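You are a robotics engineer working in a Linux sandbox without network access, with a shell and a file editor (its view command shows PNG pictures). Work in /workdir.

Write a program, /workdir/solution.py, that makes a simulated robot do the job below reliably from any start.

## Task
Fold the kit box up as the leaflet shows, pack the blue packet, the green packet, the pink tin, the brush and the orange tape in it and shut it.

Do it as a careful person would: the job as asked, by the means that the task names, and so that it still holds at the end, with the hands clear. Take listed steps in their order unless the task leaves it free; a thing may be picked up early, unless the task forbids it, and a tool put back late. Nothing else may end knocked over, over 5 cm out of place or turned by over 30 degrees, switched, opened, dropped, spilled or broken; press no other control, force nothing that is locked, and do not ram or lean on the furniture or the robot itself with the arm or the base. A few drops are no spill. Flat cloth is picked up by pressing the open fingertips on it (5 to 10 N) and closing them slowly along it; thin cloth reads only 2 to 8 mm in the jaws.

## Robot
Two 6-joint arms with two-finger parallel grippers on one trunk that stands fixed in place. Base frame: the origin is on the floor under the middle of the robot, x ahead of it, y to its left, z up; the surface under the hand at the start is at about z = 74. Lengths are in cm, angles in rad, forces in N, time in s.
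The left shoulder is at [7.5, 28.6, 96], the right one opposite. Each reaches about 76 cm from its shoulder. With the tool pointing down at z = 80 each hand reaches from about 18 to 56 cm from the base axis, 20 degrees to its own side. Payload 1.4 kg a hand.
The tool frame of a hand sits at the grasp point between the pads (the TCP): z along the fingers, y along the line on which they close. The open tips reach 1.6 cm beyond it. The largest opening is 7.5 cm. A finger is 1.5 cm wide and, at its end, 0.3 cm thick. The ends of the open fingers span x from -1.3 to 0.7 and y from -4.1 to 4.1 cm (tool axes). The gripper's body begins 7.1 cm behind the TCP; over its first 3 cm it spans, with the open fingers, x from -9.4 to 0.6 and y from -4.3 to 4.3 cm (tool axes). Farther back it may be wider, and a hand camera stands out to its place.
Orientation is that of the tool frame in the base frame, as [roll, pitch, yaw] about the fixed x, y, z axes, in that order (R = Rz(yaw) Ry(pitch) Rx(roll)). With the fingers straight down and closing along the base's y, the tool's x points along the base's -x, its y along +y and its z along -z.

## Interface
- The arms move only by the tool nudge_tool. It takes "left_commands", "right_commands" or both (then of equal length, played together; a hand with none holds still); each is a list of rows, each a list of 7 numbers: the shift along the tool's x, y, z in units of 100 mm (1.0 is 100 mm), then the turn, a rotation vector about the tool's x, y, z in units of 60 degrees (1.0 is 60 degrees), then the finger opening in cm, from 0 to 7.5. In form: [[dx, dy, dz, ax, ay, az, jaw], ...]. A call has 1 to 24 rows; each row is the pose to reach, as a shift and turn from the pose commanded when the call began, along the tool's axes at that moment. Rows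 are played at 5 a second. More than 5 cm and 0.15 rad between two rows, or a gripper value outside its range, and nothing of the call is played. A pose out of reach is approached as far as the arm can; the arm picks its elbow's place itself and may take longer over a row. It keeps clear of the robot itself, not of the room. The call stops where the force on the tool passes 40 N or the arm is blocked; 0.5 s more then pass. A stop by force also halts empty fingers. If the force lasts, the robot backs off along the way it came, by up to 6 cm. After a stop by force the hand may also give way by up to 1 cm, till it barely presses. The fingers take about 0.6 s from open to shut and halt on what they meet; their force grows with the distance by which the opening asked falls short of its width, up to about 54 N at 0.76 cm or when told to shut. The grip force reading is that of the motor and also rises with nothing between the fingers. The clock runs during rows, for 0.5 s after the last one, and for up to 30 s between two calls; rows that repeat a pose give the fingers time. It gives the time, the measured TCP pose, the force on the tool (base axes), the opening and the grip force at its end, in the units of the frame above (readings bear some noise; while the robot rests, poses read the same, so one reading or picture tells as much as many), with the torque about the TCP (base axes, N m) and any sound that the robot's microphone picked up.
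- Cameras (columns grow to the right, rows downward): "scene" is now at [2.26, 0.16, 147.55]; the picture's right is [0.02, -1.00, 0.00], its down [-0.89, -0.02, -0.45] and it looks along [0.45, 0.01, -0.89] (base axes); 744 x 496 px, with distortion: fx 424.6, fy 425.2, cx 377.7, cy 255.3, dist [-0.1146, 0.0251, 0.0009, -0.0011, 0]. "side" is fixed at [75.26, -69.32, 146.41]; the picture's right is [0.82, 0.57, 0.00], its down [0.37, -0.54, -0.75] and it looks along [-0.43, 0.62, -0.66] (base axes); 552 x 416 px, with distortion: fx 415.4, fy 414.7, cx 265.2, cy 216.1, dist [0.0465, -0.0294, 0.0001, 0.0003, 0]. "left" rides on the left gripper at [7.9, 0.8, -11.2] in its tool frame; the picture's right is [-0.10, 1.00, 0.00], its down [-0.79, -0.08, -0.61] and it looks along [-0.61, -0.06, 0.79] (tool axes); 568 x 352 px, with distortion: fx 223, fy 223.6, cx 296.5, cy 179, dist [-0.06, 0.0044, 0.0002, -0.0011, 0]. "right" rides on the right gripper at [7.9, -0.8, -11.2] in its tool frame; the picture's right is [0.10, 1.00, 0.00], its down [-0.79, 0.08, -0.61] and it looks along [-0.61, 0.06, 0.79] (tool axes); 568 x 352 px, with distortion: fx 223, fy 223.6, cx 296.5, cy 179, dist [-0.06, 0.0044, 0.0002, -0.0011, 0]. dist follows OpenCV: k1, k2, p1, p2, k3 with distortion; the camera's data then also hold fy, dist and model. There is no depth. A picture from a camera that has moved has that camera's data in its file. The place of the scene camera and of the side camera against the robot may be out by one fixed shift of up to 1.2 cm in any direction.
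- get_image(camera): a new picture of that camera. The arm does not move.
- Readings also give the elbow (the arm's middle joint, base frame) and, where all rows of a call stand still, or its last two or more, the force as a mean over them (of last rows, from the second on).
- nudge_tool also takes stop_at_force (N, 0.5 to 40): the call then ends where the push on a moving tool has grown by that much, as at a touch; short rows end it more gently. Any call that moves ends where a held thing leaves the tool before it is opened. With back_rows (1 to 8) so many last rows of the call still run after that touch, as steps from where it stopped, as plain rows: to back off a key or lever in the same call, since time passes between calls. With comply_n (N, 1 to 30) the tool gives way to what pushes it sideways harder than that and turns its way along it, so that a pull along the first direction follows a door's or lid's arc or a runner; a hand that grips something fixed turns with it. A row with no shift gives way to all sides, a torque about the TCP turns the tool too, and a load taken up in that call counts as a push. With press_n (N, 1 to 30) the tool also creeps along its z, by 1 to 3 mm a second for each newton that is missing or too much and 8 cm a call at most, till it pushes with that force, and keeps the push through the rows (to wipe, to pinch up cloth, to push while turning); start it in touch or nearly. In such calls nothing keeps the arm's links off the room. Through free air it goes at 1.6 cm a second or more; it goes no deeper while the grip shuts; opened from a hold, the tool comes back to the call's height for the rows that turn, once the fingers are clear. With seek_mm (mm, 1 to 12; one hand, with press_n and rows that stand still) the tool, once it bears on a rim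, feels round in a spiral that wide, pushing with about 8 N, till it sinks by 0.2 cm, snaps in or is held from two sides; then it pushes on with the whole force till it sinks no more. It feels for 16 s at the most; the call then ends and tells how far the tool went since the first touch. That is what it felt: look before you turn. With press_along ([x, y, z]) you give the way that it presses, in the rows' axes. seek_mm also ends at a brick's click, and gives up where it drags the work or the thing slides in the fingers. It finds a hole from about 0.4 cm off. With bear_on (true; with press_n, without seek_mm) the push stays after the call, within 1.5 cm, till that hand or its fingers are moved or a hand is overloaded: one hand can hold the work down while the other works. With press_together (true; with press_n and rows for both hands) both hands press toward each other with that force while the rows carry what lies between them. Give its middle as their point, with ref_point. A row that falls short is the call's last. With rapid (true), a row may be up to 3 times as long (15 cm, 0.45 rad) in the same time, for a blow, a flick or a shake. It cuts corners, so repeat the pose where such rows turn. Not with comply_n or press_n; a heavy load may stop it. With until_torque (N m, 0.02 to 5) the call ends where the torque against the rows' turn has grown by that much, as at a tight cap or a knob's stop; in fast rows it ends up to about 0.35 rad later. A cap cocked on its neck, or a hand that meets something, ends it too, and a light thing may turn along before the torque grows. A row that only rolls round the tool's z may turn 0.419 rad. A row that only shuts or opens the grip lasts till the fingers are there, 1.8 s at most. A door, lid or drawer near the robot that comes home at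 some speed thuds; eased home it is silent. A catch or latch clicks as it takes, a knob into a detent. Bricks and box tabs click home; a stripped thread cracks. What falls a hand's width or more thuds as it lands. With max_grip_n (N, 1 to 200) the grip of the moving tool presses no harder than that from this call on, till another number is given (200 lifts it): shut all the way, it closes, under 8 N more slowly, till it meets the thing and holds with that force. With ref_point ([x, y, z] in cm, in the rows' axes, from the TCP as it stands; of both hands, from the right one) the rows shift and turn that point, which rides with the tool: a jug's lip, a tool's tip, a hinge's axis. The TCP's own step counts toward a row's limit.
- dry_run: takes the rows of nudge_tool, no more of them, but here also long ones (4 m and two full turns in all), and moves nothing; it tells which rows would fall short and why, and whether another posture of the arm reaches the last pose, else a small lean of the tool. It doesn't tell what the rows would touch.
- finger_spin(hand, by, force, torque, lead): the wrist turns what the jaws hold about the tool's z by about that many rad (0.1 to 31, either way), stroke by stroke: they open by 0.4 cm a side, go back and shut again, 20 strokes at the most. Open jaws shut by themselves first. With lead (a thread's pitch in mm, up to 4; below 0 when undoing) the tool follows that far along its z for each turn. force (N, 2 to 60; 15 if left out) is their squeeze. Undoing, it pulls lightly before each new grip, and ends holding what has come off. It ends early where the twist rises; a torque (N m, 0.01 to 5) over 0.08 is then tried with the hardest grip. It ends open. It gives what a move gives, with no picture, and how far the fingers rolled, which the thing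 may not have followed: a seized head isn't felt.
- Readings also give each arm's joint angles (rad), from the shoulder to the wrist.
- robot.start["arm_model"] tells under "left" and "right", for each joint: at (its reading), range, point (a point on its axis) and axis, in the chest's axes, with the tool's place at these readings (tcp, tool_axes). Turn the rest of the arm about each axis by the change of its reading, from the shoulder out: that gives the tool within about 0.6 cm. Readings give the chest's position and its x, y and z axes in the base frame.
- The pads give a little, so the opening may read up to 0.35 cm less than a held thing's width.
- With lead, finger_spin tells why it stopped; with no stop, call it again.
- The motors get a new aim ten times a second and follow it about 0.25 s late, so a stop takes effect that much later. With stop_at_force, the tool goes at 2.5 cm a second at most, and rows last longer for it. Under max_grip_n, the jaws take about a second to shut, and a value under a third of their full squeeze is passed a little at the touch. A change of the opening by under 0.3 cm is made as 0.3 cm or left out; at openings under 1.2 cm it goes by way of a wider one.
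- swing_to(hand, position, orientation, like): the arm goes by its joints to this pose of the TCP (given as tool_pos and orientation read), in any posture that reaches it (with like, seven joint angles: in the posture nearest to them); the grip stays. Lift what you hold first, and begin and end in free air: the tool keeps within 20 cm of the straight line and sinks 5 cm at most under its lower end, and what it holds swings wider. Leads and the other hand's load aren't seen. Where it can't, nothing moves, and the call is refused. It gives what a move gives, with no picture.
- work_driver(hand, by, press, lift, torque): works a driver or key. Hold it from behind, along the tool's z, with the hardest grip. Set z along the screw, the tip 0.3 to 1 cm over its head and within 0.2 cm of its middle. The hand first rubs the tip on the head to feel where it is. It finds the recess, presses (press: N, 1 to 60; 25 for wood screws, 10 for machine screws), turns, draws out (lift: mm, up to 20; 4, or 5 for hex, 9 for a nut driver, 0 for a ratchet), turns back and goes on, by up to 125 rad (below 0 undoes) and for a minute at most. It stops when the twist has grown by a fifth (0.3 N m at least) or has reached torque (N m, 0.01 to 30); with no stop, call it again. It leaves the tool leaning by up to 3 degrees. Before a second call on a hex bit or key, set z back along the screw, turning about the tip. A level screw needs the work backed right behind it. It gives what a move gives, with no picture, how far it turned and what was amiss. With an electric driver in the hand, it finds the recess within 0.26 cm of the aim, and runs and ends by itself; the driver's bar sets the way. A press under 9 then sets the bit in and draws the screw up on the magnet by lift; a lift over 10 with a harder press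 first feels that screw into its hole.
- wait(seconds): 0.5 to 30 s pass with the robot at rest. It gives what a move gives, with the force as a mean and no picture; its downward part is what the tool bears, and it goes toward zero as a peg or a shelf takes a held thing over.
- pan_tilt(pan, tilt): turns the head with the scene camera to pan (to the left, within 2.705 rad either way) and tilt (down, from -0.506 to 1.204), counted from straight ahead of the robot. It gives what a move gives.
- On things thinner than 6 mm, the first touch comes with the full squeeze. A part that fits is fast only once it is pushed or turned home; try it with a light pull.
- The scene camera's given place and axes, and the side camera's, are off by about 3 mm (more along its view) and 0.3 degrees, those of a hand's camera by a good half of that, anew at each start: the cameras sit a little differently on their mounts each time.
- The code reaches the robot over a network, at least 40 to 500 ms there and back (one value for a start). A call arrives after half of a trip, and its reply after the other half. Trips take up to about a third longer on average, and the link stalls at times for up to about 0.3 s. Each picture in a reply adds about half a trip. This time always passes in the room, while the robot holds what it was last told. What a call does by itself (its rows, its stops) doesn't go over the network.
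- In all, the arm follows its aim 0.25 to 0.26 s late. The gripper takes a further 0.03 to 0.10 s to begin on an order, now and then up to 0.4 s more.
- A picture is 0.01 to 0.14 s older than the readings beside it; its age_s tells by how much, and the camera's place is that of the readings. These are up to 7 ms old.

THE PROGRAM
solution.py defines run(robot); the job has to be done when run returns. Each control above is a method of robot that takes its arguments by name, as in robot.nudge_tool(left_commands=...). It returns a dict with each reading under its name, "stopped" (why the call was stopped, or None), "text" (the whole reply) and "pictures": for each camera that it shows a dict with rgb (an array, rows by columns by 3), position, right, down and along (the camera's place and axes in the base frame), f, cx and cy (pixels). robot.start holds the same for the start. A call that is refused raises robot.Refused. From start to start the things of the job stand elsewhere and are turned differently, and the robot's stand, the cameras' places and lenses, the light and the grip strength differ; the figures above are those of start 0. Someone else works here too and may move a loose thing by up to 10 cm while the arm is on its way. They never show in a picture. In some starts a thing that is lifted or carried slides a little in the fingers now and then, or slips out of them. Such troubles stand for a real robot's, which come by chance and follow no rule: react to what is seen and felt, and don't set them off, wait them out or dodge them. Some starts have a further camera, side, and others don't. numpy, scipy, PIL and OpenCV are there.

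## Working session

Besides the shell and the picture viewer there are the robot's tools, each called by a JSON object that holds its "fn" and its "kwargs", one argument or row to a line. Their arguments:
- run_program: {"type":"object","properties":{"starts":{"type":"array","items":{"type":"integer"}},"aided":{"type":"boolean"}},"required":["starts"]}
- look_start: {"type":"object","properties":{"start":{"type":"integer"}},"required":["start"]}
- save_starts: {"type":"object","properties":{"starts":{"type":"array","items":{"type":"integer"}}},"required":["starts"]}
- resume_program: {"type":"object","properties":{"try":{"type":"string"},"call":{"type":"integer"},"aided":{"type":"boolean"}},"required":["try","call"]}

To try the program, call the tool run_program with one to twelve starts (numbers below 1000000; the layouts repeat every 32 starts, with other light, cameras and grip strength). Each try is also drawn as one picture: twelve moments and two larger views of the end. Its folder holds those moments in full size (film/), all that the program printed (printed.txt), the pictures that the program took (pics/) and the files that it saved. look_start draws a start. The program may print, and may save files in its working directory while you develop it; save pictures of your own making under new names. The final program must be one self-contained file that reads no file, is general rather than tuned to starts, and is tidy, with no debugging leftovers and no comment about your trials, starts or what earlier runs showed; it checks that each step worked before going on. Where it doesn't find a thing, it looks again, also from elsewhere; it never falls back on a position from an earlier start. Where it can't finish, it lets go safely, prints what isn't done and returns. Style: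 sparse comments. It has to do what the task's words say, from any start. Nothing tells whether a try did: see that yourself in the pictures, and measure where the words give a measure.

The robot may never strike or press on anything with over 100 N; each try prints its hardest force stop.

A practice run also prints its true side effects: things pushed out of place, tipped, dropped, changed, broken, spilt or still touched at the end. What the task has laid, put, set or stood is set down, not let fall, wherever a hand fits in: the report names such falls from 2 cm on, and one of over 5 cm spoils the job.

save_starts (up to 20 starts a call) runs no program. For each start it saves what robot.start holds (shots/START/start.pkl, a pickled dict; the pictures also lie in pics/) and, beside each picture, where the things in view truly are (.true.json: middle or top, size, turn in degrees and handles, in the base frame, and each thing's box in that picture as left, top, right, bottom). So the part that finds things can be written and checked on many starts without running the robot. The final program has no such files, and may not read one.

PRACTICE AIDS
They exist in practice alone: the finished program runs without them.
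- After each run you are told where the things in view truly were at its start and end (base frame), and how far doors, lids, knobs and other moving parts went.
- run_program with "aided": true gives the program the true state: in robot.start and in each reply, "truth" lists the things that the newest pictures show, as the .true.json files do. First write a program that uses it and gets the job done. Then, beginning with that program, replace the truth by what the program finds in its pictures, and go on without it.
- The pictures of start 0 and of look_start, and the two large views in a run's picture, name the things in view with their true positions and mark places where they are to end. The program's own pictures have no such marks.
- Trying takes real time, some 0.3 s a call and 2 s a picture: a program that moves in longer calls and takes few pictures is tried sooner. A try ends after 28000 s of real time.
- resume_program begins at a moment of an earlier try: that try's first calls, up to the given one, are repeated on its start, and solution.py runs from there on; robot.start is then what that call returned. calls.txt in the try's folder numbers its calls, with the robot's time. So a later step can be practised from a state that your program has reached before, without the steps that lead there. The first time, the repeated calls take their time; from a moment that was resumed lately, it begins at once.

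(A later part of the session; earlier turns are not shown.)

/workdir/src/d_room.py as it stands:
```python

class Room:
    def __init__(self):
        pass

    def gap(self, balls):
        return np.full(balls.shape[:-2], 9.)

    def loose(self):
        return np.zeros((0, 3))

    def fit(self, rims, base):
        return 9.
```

```bash
cd /workdir; ls; ls src; wc -l src/*; cat mk.sh; cat src/a_base.py
```

```text
an10.py
an9.py
box.py
cam.py
ck
fit0.py
mk.sh
mock.py
mont.py
old
pics
runs
shots
solution.py
src
start0
v
a_base.py
b_reach.py
c_arm.py
d_box.py
d_room.py
e_rig.py
g_strokes.py
h_fold.py
x_aid.py
x_eyes.py
x_main.py
   84 src/a_base.py
  134 src/b_reach.py
  126 src/c_arm.py
   87 src/d_box.py
   14 src/d_room.py
  183 src/e_rig.py
  173 src/g_strokes.py
  238 src/h_fold.py
   56 src/x_aid.py
   39 src/x_eyes.py
   18 src/x_main.py
 1152 total
#!/bin/bash
cd /workdir; (cat src/a_base.py src/b_reach.py src/c_arm.py src/d_box.py src/d_room.py src/e_rig.py src/x_aid.py; sed -n '/^WING=/p' box.py; cat fit0.py src/x_eyes.py src/g_strokes.py src/h_fold.py ${1:-src/x_main.py}) > solution.py
import numpy as np
import cv2
from scipy.spatial.transform import Rotation

DEG = np.pi / 180
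EX, EY, EZ = np.eye(3)
HANDS = ('left', 'right')
OTHER = dict(left='right', right='left')
TABLE = 74.
TIP = np.array([0.05, 0., 1.6])


class Trouble(Exception):
    """A step that did not work."""


def vec(*a):
    return np.array(a, float)


def norm(v):
    return np.linalg.norm(v, axis=-1)


def unit(v):
    v = np.asarray(v, float)
    return v / norm(v)[..., None]


def dot(a, b):
    return (a * b).sum(-1)


def cross(a, b):
    a, b = np.asarray(a, float), np.asarray(b, float)
    return a[..., [1, 2, 0]] * b[..., [2, 0, 1]] - a[..., [2, 0, 1]] * b[..., [1, 2, 0]]


def along(amount, direction):
    return np.asarray(amount, float)[..., None] * direction


def turned(R, v):
    return (R @ np.asarray(v, float)[..., None])[..., 0]


def skew(a):
    return cross(np.eye(3), np.asarray(a, float)[..., None, :])


def spin(axis, angle):
    K, a = skew(axis), np.asarray(angle, float)[..., None, None]
    return np.eye(3) + np.sin(a) * K + (1 - np.cos(a)) * (K @ K)


def rotv(v):
    v = np.asarray(v, float)
    if v.ndim == 1:
        return cv2.Rodrigues(v)[0]
    return spin(v / (norm(v)[..., None] + 1e-12), norm(v))


def logr(R):
    w = vec(R[2, 1] - R[1, 2], R[0, 2] - R[2, 0], R[1, 0] - R[0, 1]) / 2
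    s, c = np.sqrt(w @ w), (R[0, 0] + R[1, 1] + R[2, 2] - 1) / 2
    if c < -0.9:
        return Rotation.from_matrix(R).as_rotvec()
    return w * (np.arctan2(s, c) / s if s > 1e-9 else 1.)


def frame(z, x):
    z, x = np.broadcast_arrays(unit(z), np.asarray(x, float))
    x = unit(x - along(dot(z, x), z))
    return np.stack([x, cross(z, x), z], -1)


def wrap(a, period=2 * np.pi):
    return (a + period / 2) % period - period / 2


def grid(*values):
    """Every combination of the values, one flat array for each."""
    return [a.ravel() for a in np.meshgrid(*[np.asarray(v, float) for v in values], indexing='ij')]
```

```bash
cd /workdir; cat src/b_reach.py src/c_arm.py
```

```text
# ---------------------------------------------------------------- reach and clearance

LOW, HIGH = vec(-2.58, -1.54, .3, -1.54, .03, -2.06), vec(3.02, 2.06, 3.05, 1.54, 3.11, 2.06)
# x, y, z, radius, share of the jaw's opening in y
BALLS = np.array([[-4.4, 0, -12, 3.2, 0], [7.9, 0, -11.2, 2.2, 0], [3, 0, -12, 1, 0], [-4.4, 0, -16.7, 3.6, 0]] +
                 [[x, y * s, z, r, k * s] for s in (1, -1) for x, y, z, r, k in
                  ((-1.2, 2.6, -8.6, 2.5, 0), (-7.6, 2.6, -8.6, 2.5, 0), (-1.3, .8, -2.8, 1.9, .5),
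                   (-1.2, 1.3, -5.8, 2, .5), (-5.2, 1.3, -5.8, 2, .5))])
RADII = np.r_[BALLS[:, 3], 4.2, 4.5, 4, 4]
HULL = np.array([[7.9, 0, -11.2, 2.8, 0], [-4.4, 0, -16.7, 4, 0]] +
                [[x, y * s, z, 0, k * s] for s in (1, -1) for x, y, z, k in
                 ((-9.4, 4.3, -7.1, 0), (.6, 4.3, -7.1, 0), (-8, 2.8, -5.8, .5), (.7, 2.8, -5.8, .5))])


def pitched(out, angle):
    return along(np.sin(angle), out) + along(np.cos(angle), EZ)


def on_hand(table, tip, R, jaw):
    local = table[:, :3] - TIP + along(np.asarray(jaw)[..., None] * table[:, 4], EY)
    return tip[..., None, :] + local @ np.swapaxes(R, -1, -2)


def posture(side, tip, R):
    """Nominal joint angles, spare reach (cm) and points on the forearm for arrays of fingertip poses."""
    z, x = R[..., 2], R[..., 0]
    w = tip - 4.41 * x - 18.25 * z
    turn = np.arctan2(w[..., 1] - 30 * side, w[..., 0] - 6)
    out = along(np.cos(turn), EX) + along(np.sin(turn), EY)
    n = cross(EZ, out)
    pitch = np.arctan2(dot(z, out), z[..., 2]) % (2 * np.pi)
    link = pitched(out, pitch)
    wrist, shoulder = w - 7.39 * link, vec(6, 30 * side, 96) + 2 * out
    a, b = dot(wrist - shoulder, out), wrist[..., 2] - 96
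    d = np.hypot(a, b)
    bend = np.arccos(np.clip((d * d - 26.4 ** 2 - 25.22 ** 2) / (2 * 26.4 * 25.22), -1, 1))
    lift = np.arctan2(a, b) - np.arctan2(25.22 * np.sin(bend), 26.4 + 25.22 * np.cos(bend))
    inward = cross(n, link)
    q = np.stack([-side * turn, lift, bend + .242, pitch - lift - bend - .242,
                  np.pi / 2 + side * np.arcsin(np.clip(dot(z, n), -1, 1)),
                  -side * np.arctan2(dot(cross(inward, x), z), dot(inward, x))], -1)
    spare = np.minimum(51.3 - d, 20 * np.minimum(q - LOW, HIGH - q).min(-1))
    elbow = shoulder + 26.4 * pitched(out, lift)
    return q, spare, np.stack([w - 5 * inward] + [wrist + (elbow - wrist) * t for t in (0, .25, .5, 1)], -2)


def tip_pose(side, q):
    """The inverse of posture."""
    turn, lift, bend, pitch, yaw, roll = np.moveaxis(q, -1, 0)
    out = along(np.cos(turn), EX) + along(-side * np.sin(turn), EY)
    n, link = cross(EZ, out), pitched(out, lift + bend + pitch)
    z = along(np.sin(yaw), link) - along(side * np.cos(yaw), n)
    x = turned(spin(z, -side * roll), cross(n, link))
    w = vec(6, 30 * side, 96) + 2 * out + 26.4 * pitched(out, lift) + 25.22 * pitched(out, lift + bend - .242) + 7.39 * link
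    return w + 4.41 * x + 18.25 * z, frame(z, x)


def covering(tip, R, jaw, forearm):
    return np.concatenate([on_hand(BALLS, tip, R, jaw), forearm[..., :4, :]], -2)


def plate_gap(balls):
    return (np.hypot(np.maximum(balls[..., 0] - 16, 0), np.maximum(balls[..., 2] - 90, 0)) - RADII).min(-1)


def arm_gap(balls, others):
    """Gap between arrays of covered arms and one list of covered arms."""
    others, radii = others.reshape(-1, 3), np.resize(RADII, others.size // 3)
    square = dot(balls, balls)[..., None] + dot(others, others) - 2 * balls @ others.T
    return ((np.sqrt(np.maximum(square, 0)) - radii).min(-1) - RADII).min(-1)


def floor_gap(tip, R, jaw):
    return (on_hand(HULL, tip, R, jaw)[..., 2] - HULL[:, 3]).min(-1) - TABLE


def hand_gap(tip, R, jaw, points):
    """A lower bound of the distance from the hand to the nearest of the points."""
    x, y, z = np.moveaxis((points - tip[..., None, :]) @ R, -1, 0)
    y, back = abs(y), -z
    wide = y - np.asarray(jaw)[..., None] / 2
    finger = np.maximum.reduce([x - .65, (-x - .65 - back) * .71, -x - 8, -wide, (wide - .3 - .34 * back) * .95, z, back - 8.7])
    body = np.maximum.reduce([x - .6, -x - 9.4, y - 4.3, 8.7 - back, back - 22])
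    camera = np.maximum.reduce([x - 10.2, -x, y - 2.8, 10.4 - back, back - 15.5])
    return np.minimum(np.minimum(finger, body), camera).min(-1, initial=99.)


def strained(tip, R, force):
    """Roughly the pose to command so that the fingertips push with that force; and the wrist's twist."""
    lever = R @ vec(4.41, 0, 21.1)
    twist = cross(lever, force) / 900
    return tip + cross(twist, lever) + .2 * force, rotv(twist) @ R, norm(twist)


def leanings(limit, step=10, rolls=24):
    """Tool orientations that point down within so many degrees."""
    a, b, roll = grid(*[np.arange(-limit, limit + 1, step)] * 2, np.arange(rolls) * 2 * np.pi / rolls)
    return (rotv((along(a, EX) + along(b, EY)) * DEG) @ spin(EZ, roll) @ frame(-EZ, -EX))[np.hypot(a, b) <= limit + 3]


def key(tip, R, jaw=0., force=(0, 0, 0), moment=(0, 0, 0)):
    """A waypoint: fingertip pose, opening and the push that the hand is to exert there."""
    return [np.asarray(v, float) for v in (tip, R, jaw, force, moment)]


class Stroke:
    """Alternative runs of waypoints, as arrays over (alternative, waypoint)."""

    def __init__(self, keys, cost=0., **traits):
        shapes = ((3,), (3, 3), (), (3,), (3,))
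        n = np.broadcast_shapes((1,), *[v.shape[:v.ndim - len(s)] for k in keys for v, s in zip(k, shapes)])
        self.tip, self.R, self.jaw, self.force, self.moment = (
            np.stack([np.broadcast_to(k[i], n + s) for k in keys], 1) for i, s in enumerate(shapes))
        self.cost, self.index = np.zeros(n) + cost, np.arange(n[0])
        self.__dict__.update(traits)

    def only(self, chosen):
        new = Stroke.__new__(Stroke)
        new.__dict__ = {name: v[chosen] for name, v in self.__dict__.items()}
        return new

    def moved(self, R, t):
        new = self.only(slice(None))
        new.tip, new.R, new.force, new.moment = self.tip @ R.T + t, R @ self.R, self.force @ R.T, self.moment @ R.T
        return new

    def keys(self, i=0):
        return [key(*k) for k in zip(self.tip[i], self.R[i], self.jaw[i], self.force[i], self.moment[i])]

    def balls(self, side):
        poses = (self.tip, self.R), strained(self.tip, self.R, self.force)[:2]
        return np.concatenate([covering(tip, R, self.jaw, posture(side, tip, R)[2]) for tip, R in poses], 1)


# ---------------------------------------------------------------- arms

JOINTS = [0, 1, 3, 4, 5, 6]
STIFF = vec(80, 80, 80, 10, 10, 10)                      # N m / rad
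DRAG, LOAD_DRAG = vec(.42, .42, .36, .11, .115, .115), 0.15
FLEX = vec(.04, .04, .03, .42, .35, .35) * DEG           # rad / N m, beyond the encoders
PLAY = vec(.16, .07, .02, .03, .08, .06) * DEG


class Arm:
    """Kinematics of one arm and a model of its soft joints."""

    def __init__(self, name, start):
        m, chest = start['arm_model'][name], np.array(start['chest position'])
        self.name, self.side = name, 1 if name == 'left' else -1
        self.q0 = np.array(m['at'])[JOINTS]
        self.lo, self.hi = np.array(m['range'])[JOINTS].T
        self.points = np.array(m['point'])[JOINTS] + chest
        self.axes = np.array([unit(m['axis'][j]) for j in JOINTS])
        self.gens = [(skew(a), skew(a) @ skew(a)) for a in self.axes]
        self.p0 = np.array(m['tcp']) + chest
        self.R0 = Rotation.from_matrix(np.array(m['tool_axes']).T).as_matrix()
        self.offset = np.zeros(6)
        self.read(start)
        self.cmd = self.q.copy()
        self.aim = self.fk(self.q)[:2]
        self.jaw = self.width
        self.rub = np.zeros(6)
        self.force = np.zeros(6)
        self.goal = None
        self.way = self.q.copy()
        self.lost = False

    def fk(self, q):
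        R, t = np.eye(3), np.zeros(3)
        P, A = np.empty((6, 3)), np.empty((6, 3))
        d = q - self.q0
        s, c = np.sin(d), 1 - np.cos(d)
        for i, (K, KK) in enumerate(self.gens):
            P[i], A[i] = R @ self.points[i] + t, R @ self.axes[i]
            R = R + R @ (s[i] * K + c[i] * KK)
            t = P[i] - R @ self.points[i]
        return R @ self.p0 + t, R @ self.R0, P, A

    def ik(self, p, R, q, steps=40):
        """Joint angles for a TCP pose, and what is left of the error in cm."""
        q = np.array(q, float)
        for _ in range(steps):
            pc, Rc, P, A = self.fk(q)
            e = np.concatenate([p - pc, 20 * logr(R @ Rc.T)])
            if e @ e < 1e-5:
                break
            J = np.vstack([cross(A, pc - P).T, 20 * A.T])
            d = np.linalg.solve(J.T @ J + np.eye(6) * min(4., .05 + e @ e), J.T @ e)
            new = np.clip(q + d * min(1., .5 / max(abs(d).max(), 1e-9)), self.lo, self.hi)
            if abs(new - q).max() < 1e-5:
                break
            q = new
        return q, float(np.sqrt(e @ e))

    def read(self, reply):
        p = np.array(reply[self.name + '_tool_pos'])
        R = Rotation.from_euler('xyz', reply[self.name + '_orientation']).as_matrix()
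        self.q = self.ik(p, R, np.array(reply[self.name + '_joint angles'])[JOINTS])[0]
        self.width, self.squeeze = reply[self.name + '_grip_width'], reply[self.name + '_finger_force']

    def planned(self):
        p, R = self.fk(self.way)[:2]
        return p + R @ TIP, R

    def balls(self):
        poses = self.planned(), (self.aim[0] + self.aim[1] @ TIP, self.aim[1])
        return np.array([covering(tip, R, self.jaw, posture(self.side, tip, R)[2]) for tip, R in poses])

    def lose_track(self):
        self.cmd, self.aim, self.goal = self.q.copy(), self.fk(self.q)[:2], None
        self.force = np.zeros(6)
        self.way, self.lost = self.true_q(), True

    def torques(self, q, force):
        """Joint torques of the arm's weight and of a push by the tool."""
        p, R, P, A = self.fk(q)
        mass = vec(0, 1.2, 1., .45, .35, .6) * 9.8
        at = np.array([P[0], (P[1] + P[2]) / 2, (P[2] + P[3]) / 2, P[4], P[5], p + R @ vec(-4, 0, -8)])
        moment = np.cumsum((mass[:, None] * at)[::-1], 0)[::-1] - np.cumsum(mass[::-1])[::-1, None] * P
        weight = (cross(moment, -EZ) * A).sum(1) / 100
        return weight, (cross(A, p + R @ TIP - P) @ force[:3] + A @ force[3:]) / 100

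    def hidden(self, q, force, rub):
        """True joint angles minus read ones."""
        weight, push = self.torques(q, force)
        return self.offset + FLEX * (weight - push) - PLAY * rub

    def true_q(self):
        return self.q + self.hidden(self.q, self.force, self.rub)

    def pose(self):
        p, R = self.fk(self.true_q())[:2]
        return p + R @ TIP, R

    def lag(self):
        """Joint torques that the motors exert beyond the arm's weight."""
        return (self.cmd - self.q) * STIFF

    def felt(self):
        """The push of the tool, as the joints' deflection shows it."""
        p, R, P, A = self.fk(self.q)
        weight, push = self.torques(self.q, self.force)
        drag = DRAG + LOAD_DRAG * abs(push - weight)
        J = cross(A, p + R @ TIP - P) / 100 / drag[:, None]
        return np.linalg.lstsq(J, self.lag() / drag - self.rub, rcond=None)[0]

    def commands(self, track):
        """Motor aims for a list of (true joint angles, push): deflection and friction are added in."""
        out, last, rub = [], self.q if self.goal is None else self.goal, self.rub
        for theta, force in track:
            weight, push = self.torques(theta, force)
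            q = theta - self.offset - FLEX * (weight - push)
            rub = np.clip(rub + (q - last) / (0.12 * DEG), -1, 1)
            last = q
            drag = DRAG + LOAD_DRAG * abs(push - weight)
            out.append(np.clip(q + PLAY * rub + (push + rub * drag) / STIFF, self.lo + .004, self.hi - .004))
        self.rub, self.goal, self.force, self.way = rub, last, np.array(track[-1][1], float), track[-1][0]
        return out
```

```bash
cd /workdir; cat src/d_box.py src/d_room.py src/e_rig.py
```

```text
# ---------------------------------------------------------------- the box

# Box frame: u across, v from the front wall toward the lid, z up from the table.
CARD = .3
SPRING = .52                                             # share of its deepest fold that a crease keeps


def both_sides(half):
    return half + [(-u, v) for u, v in half[::-1]]


def panel_table():
    """name: parent, middle of the crease, outward direction, outline; all as the blank lies flat."""
    table = {
        'base': (None, (0, 0), (0, 1), both_sides([(10.15, -9.15), (10.15, 9.15)])),
        'front': ('base', (0, -9.15), (0, -1), both_sides([(10.2, -14.2), (10.2, -9.15)])),
        'top': ('front', (0, -14.2), (0, -1), both_sides([(9.85, -14.9), (9.85, -14.2)])),
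        'inner': ('top', (0, -14.9), (0, -1), both_sides([(9.55, -19.82), (9.85, -14.9)])),
        'back': ('base', (0, 9.15), (0, 1), both_sides([(10.2, 9.15), (10.2, 14.2)])),
        'lid': ('back', (0, 14.2), (0, 1), both_sides([(9.7, 14.2), (9.7, 31.55)])),
        'flap': ('lid', (0, 31.55), (0, 1), both_sides([(9.4, 31.55), (8.15, 35.92)]))}
    ear = [(10.5, 8.8), (15.05, 8.8), (15.05, 12.8), (13.9, 14.7), (10.5, 14.7)]
    wing = [(9.7, 15.), (11.6, 16.05), (13.1, 18.), (14.05, 19.6), (14.05, 29.5), (9.7, 31.05)]
    for s, tag in ((1, '+'), (-1, '-')):
        def mirrored(points, t=1):
            return [(s * u, t * v) for u, v in points][::s * t]
        table['side' + tag] = 'base', (10.15 * s, 0), (s, 0), mirrored([(10.15, -8.8), (15.2, -8.8), (15.2, 8.8), (10.15, 8.8)])
        table['front ear' + tag] = 'side' + tag, (12.8 * s, -8.8), (0, -1), mirrored(ear, -1)
        table['back ear' + tag] = 'side' + tag, (12.8 * s, 8.8), (0, 1), mirrored(ear)
        table['wing' + tag] = 'lid', (9.7 * s, 24.5), (s, 0), mirrored(wing)
    return table


class Panel:
    def __init__(self, parent, crease, out, outline):
        self.parent, self.crease, self.out = parent, vec(*crease, CARD / 2), vec(*out, 0)
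        self.axis = cross(self.out, EZ)
        self.corners = np.array([(u, v, CARD / 2) for u, v in outline])
        self.length = ((self.corners - self.crease) @ self.out).max()
        self.rim = np.vstack([np.linspace(a, b, int(norm(b - a) / 1.2) + 1, endpoint=False)
                              for a, b in zip(self.corners, np.roll(self.corners, -1, 0))])


PANELS = {name: Panel(*row) for name, row in panel_table().items()}


def panel_frames(angle):
    """For each panel the motion (R, t) that takes it from lying flat to its place in the box frame."""
    frames = {'base': (np.eye(3), np.zeros(3))}
    for name, panel in PANELS.items():
        if panel.parent:
            Q, (R, t) = rotv(panel.axis * angle[name] * DEG), frames[panel.parent]
            frames[name] = R @ Q, t + R @ (panel.crease - Q @ panel.crease)
    return frames


def placement(pose):
    return rotv(EZ * pose[2]), vec(pose[0], pose[1], TABLE)


def family(name):
    return [name] + [n for child, panel in PANELS.items() if panel.parent == name for n in family(child)]


class Box:
    def __init__(self, pose):
        self.pose = np.array(pose, float)
        self.angle = dict.fromkeys(PANELS, 0.)

    def rims(self, skip=(), **angles):
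        """Points on the panels' outlines, in the box frame."""
        frames = panel_frames({**self.angle, **angles})
        return np.vstack([PANELS[n].rim[:0 if n in skip else None] @ R.T + t for n, (R, t) in frames.items()])

    def raised(self, skip=(), **angles):
        points = self.rims(skip, **angles)
        return points[points[:, 2] > 1.2]

    def world(self, points, pose=None):
        R, t = placement(self.pose if pose is None else pose)
        return points @ R.T + t

    def local(self, points):
        R, t = placement(self.pose)
        return (points - t) @ R


class Room:
    def __init__(self):
        pass

    def gap(self, balls):
        return np.full(balls.shape[:-2], 9.)

    def loose(self):
        return np.zeros((0, 3))

    def fit(self, rims, base):
        return 9.


# ---------------------------------------------------------------- moving

class Plan:
    """The alternative of a stroke that a hand is to play."""

    def __init__(self, arm, stroke, i, score, margin):
        self.arm, self.hand, self.stroke = arm, arm.name, stroke.only([i])
        self.keys, self.index, self.score, self.margin = stroke.keys(i), stroke.index[i], score, margin

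    def balls(self):
        return self.stroke.balls(self.arm.side)[0]


class Rig:
    """Both arms: playing waypoints, choosing among strokes and travelling clear of things."""

    def __init__(self, robot):
        self.robot = robot
        self.arms = {hand: Arm(hand, robot.start) for hand in HANDS}
        self.room, self.box = Room(), None
        self.random = np.random.default_rng(0)
        self.heard = ''

    def note(self, reply):
        for arm in self.arms.values():
            arm.read(reply)
        self.heard += reply['text']
        return reply

    def play(self, arm, aims, jaws, hold=1, **options):
        rows = []
        for aim, last, jaw in zip(aims, [arm.cmd] + aims, jaws):
            (p0, R0), (p1, R1) = arm.fk(last)[:2], arm.fk(aim)[:2]
            n = int(max(norm(p1 - p0) / 4.5, norm(logr(R0.T @ R1)) / .135)) + 1
            rows += [(last + (aim - last) * i / n, float(np.clip(jaw, 0, 7.5))) for i in range(1, n + 1)]
        rows += rows[-1:] * hold
        for i in range(0, len(rows), 24):
            (p0, R0), commands = arm.aim, []
            for arm.cmd, arm.jaw in rows[i:i + 24]:
                p, R = arm.aim = arm.fk(arm.cmd)[:2]
                commands.append([*(R0.T @ (p - p0) / 10), *(logr(R0.T @ R) / (60 * DEG)), arm.jaw])
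            reply = self.note(self.robot.nudge_tool(**{arm.name + '_commands': commands}, **options))
            if reply['stopped'] or 'out of reach' in reply['text']:
                arm.lose_track()
                raise Trouble(f"the {arm.name} arm stopped: {reply['stopped'] or 'out of reach'}")

    def move(self, arm, keys, step=2., **options):
        """Go through waypoints in straight lines."""
        theta, (p0, R0), push0, jaw0 = arm.way, arm.planned(), arm.force, arm.jaw
        track, jaws = [], []
        for p, R, jaw, force, moment in keys:
            push, turn = np.r_[force, moment], logr(R0.T @ R)
            n = int(max(norm(p - p0) / step, norm(turn) / min(.11, step * .06), norm(force - push0[:3]) / 4)) + 1
            for t in np.arange(1, n + 1) / n:
                Rt = R0 @ rotv(turn * t)
                theta = arm.ik(p0 + (p - p0) * t - Rt @ TIP, Rt, theta)[0]
                track.append((theta, push0 + (push - push0) * t))
                jaws.append(jaw0 + (jaw - jaw0) * t if jaw > 0 else 0.)
            p0, R0, push0, jaw0 = p, R, push, jaw
        self.play(arm, arm.commands(track), jaws, **options)

    def grip(self, arm, jaw, force=200, hold=2):
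        self.play(arm, [arm.cmd], [jaw], hold=hold, max_grip_n=force)
        return arm.width

    def obstacles(self, skip=(), pose=None, **angles):
        points = [self.box.world(self.box.raised(skip, **angles), pose)] if self.box else []
        return np.vstack(points + [self.room.loose()])

    def choose(self, stroke, points=None, others=None, hands=HANDS):
        """The best alternative of a stroke, by its margins to the arm's limits and to things."""
        best = None
        for hand in hands:
            arm, s = self.arms[hand], stroke
            tip, R, twist = strained(s.tip, s.R, s.force)
            q, spare = posture(arm.side, s.tip, s.R)[:2]
            jump = abs(np.diff(q, axis=1)).max((1, 2), initial=0)
            M = np.c_[np.minimum(spare, posture(arm.side, tip, R)[1]).min(1) - 1, (.22 - twist.max(1)) * 40, (1.3 - jump) * 6,
                      2 * floor_gap(s.tip, s.R, s.jaw).min(1)]
            for test in ('balls', 'points', 'others'):
                rank = np.exp(-M.clip(-20)).sum(1) + s.cost + 1e3 * (M.min(1) < -.5)
                keep = np.argsort(rank)[:int(np.clip((rank < 1e3).sum(), 5, 600))]
                s, M = s.only(keep), M[keep]
                if test == 'balls':
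                    balls = s.balls(arm.side)
                    M = np.c_[M, plate_gap(balls).min(1) - .3, self.room.gap(balls[:, :s.tip.shape[1]]).min(1),
                              balls[:, :s.tip.shape[1], -4:, 2].min((1, 2)) - TABLE - 5]
                elif test == 'points' and points is not None:
                    M = np.c_[M, 2 * hand_gap(s.tip, s.R, s.jaw, points).min(1)]
                elif test == 'others' and others is not None:
                    M = np.c_[M, arm_gap(s.balls(arm.side), others).min(1) - 3]
            score = np.exp(-M.clip(-20)).sum(1) + s.cost + 30 * (M.min(1) < 0)
            i = score.argmin()
            if best is None or score[i] < best.score:
                best = Plan(arm, s, i, score[i], M[i].min())
                best.margins = M[i]
        return best

    def clearances(self, arm, q, jaw, points, carried):
        tip, R = tip_pose(arm.side, q)
        forearm = posture(arm.side, tip, R)[2]
        balls = covering(tip, R, jaw, forearm)
        low = np.minimum(floor_gap(tip, R, jaw), tip[..., 2] - abs(R[..., 2, 1]) * jaw / 2 - TABLE)
        gaps = [plate_gap(balls) + 1, self.room.gap(balls), arm_gap(balls, self.arms[OTHER[arm.name]].balls()) - 2,
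                low - 1 - carried, hand_gap(tip - carried * EZ, R, jaw, points), hand_gap(tip, R, jaw, points),
                np.maximum(norm(forearm[..., :2] - vec(2, 0)) - 12, 10 - forearm[..., 0]).min(-1)]
        return np.stack(gaps, -1)

    def travel(self, arm, goal, carried=0., speed=.13):
        """Go by the joints to a waypoint, round whatever is in the way."""
        tip, R, jaw = goal[:3]
        start, end = arm.way, arm.ik(tip - R @ TIP, R, posture(arm.side, tip, R)[0])[0]
        wide, points = max(jaw, arm.width), self.obstacles()
        ends = self.clearances(arm, np.array([start, end]), wide, points, carried)

        def samples(route):
            legs = [np.linspace(a, b, int(abs(b - a).max() / speed) + 2)[1:] for a, b in zip(route, route[1:])]
            return np.vstack(legs)

        def lifted(q, by):
            return q - by * vec(0, 1, 0, -.5, 0, 0)

        best = None
        for attempt in range(120):
            if attempt < 4:
                by = .12 * attempt
                route = [start, lifted(start, by), lifted(end, by), end] if by else [start, end]
            else:
                noise = self.random.normal(size=(2, 6)) * vec(.2, .2, .2, .3, .3, .3) * min(2., attempt / 30)
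                share = self.random.uniform(0, .4, 2)
                vias = np.array([start + (end - start) * share[0], end + (start - end) * share[1]])
                route = [start, *np.clip(lifted(vias, self.random.uniform(0, .45)) + noise, LOW + .1, HIGH - .1), end]
            q = samples(route)
            need = np.minimum.reduce([np.full((len(q), 1), 2.) + 0 * ends[0]] +
                                     [e - .2 + 3 * abs(q - at).max(1)[:, None] for e, at in zip(ends, (start, end))])
            slack = (self.clearances(arm, q, wide, points, carried) - need).min()
            if best is None or slack > best[0]:
                best = slack, q
            if slack > 0:
                break
        if best[0] < -1.2:
            raise Trouble(f'no free way for the {arm.name} arm')
        self.play(arm, arm.commands([(q, np.zeros(6)) for q in best[1]]), [jaw] * len(best[1]))

    def park(self, arm, others=None):
        """Draw an arm back, clear of where the other one is and is going."""
        turn, reach = grid((-10, 5, 20, 35, 50), (21, 26))
        out = along(np.cos(turn * DEG), EX) + along(arm.side * np.sin(turn * DEG), EY)
        stroke = Stroke([key(vec(6, 30 * arm.side, 97) + along(reach, out), frame(.2 * out - EZ, -out), arm.jaw)],
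                        cost=abs(turn - 35) / 50 + reach / 100)
        there = self.arms[OTHER[arm.name]].balls()
        plan = self.choose(stroke, others=there if others is None else np.vstack([there, others]), hands=[arm.name])
        if norm(arm.planned()[0] - plan.keys[0][0]) > 1:
            self.travel(arm, plan.keys[0])

    def begin(self, plan):
        self.park(self.arms[OTHER[plan.hand]], plan.balls())
        self.travel(plan.arm, plan.keys[0])

    def withdraw(self, arm, jaw=None):
        """Let go, back away from the work and take up the thread after a stop."""
        for attempt in range(3):
            try:
                tip, R = arm.pose()
                jaw = min(7.5, arm.width + 2.5) if jaw is None else jaw
                if tip[2] < TABLE + 20:
                    self.move(arm, [key(tip, R, arm.jaw)])
                    self.grip(arm, jaw)
                    back, up, inward = grid((0, 2, 4.5), (0, 3, 6), (0, 3, 6))
                    away = tip - along(back, R[:, 2])
                    end = away + along(up, EZ) + along(inward, unit((vec(6, 30 * arm.side, 0) - tip) * vec(1, 1, 0)))
                    stroke = Stroke([key(away, R, jaw), key(end, R, jaw)], cost=9 - back - .7 * up + .2 * inward)
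                    self.move(arm, self.choose(stroke, hands=[arm.name]).keys)
                if arm.lost:
                    q, (p, R) = arm.q.copy(), arm.fk(arm.q)[:2]
                    self.note(self.robot.swing_to(hand=arm.name, position=list(p), like=list(np.insert(q, 2, 0)),
                                                  orientation=list(Rotation.from_matrix(R).as_euler('xyz'))))
                    arm.cmd, arm.aim, arm.goal, arm.lost = q, (p, R), None, False
                return
            except (Trouble, self.robot.Refused):
                continue
```

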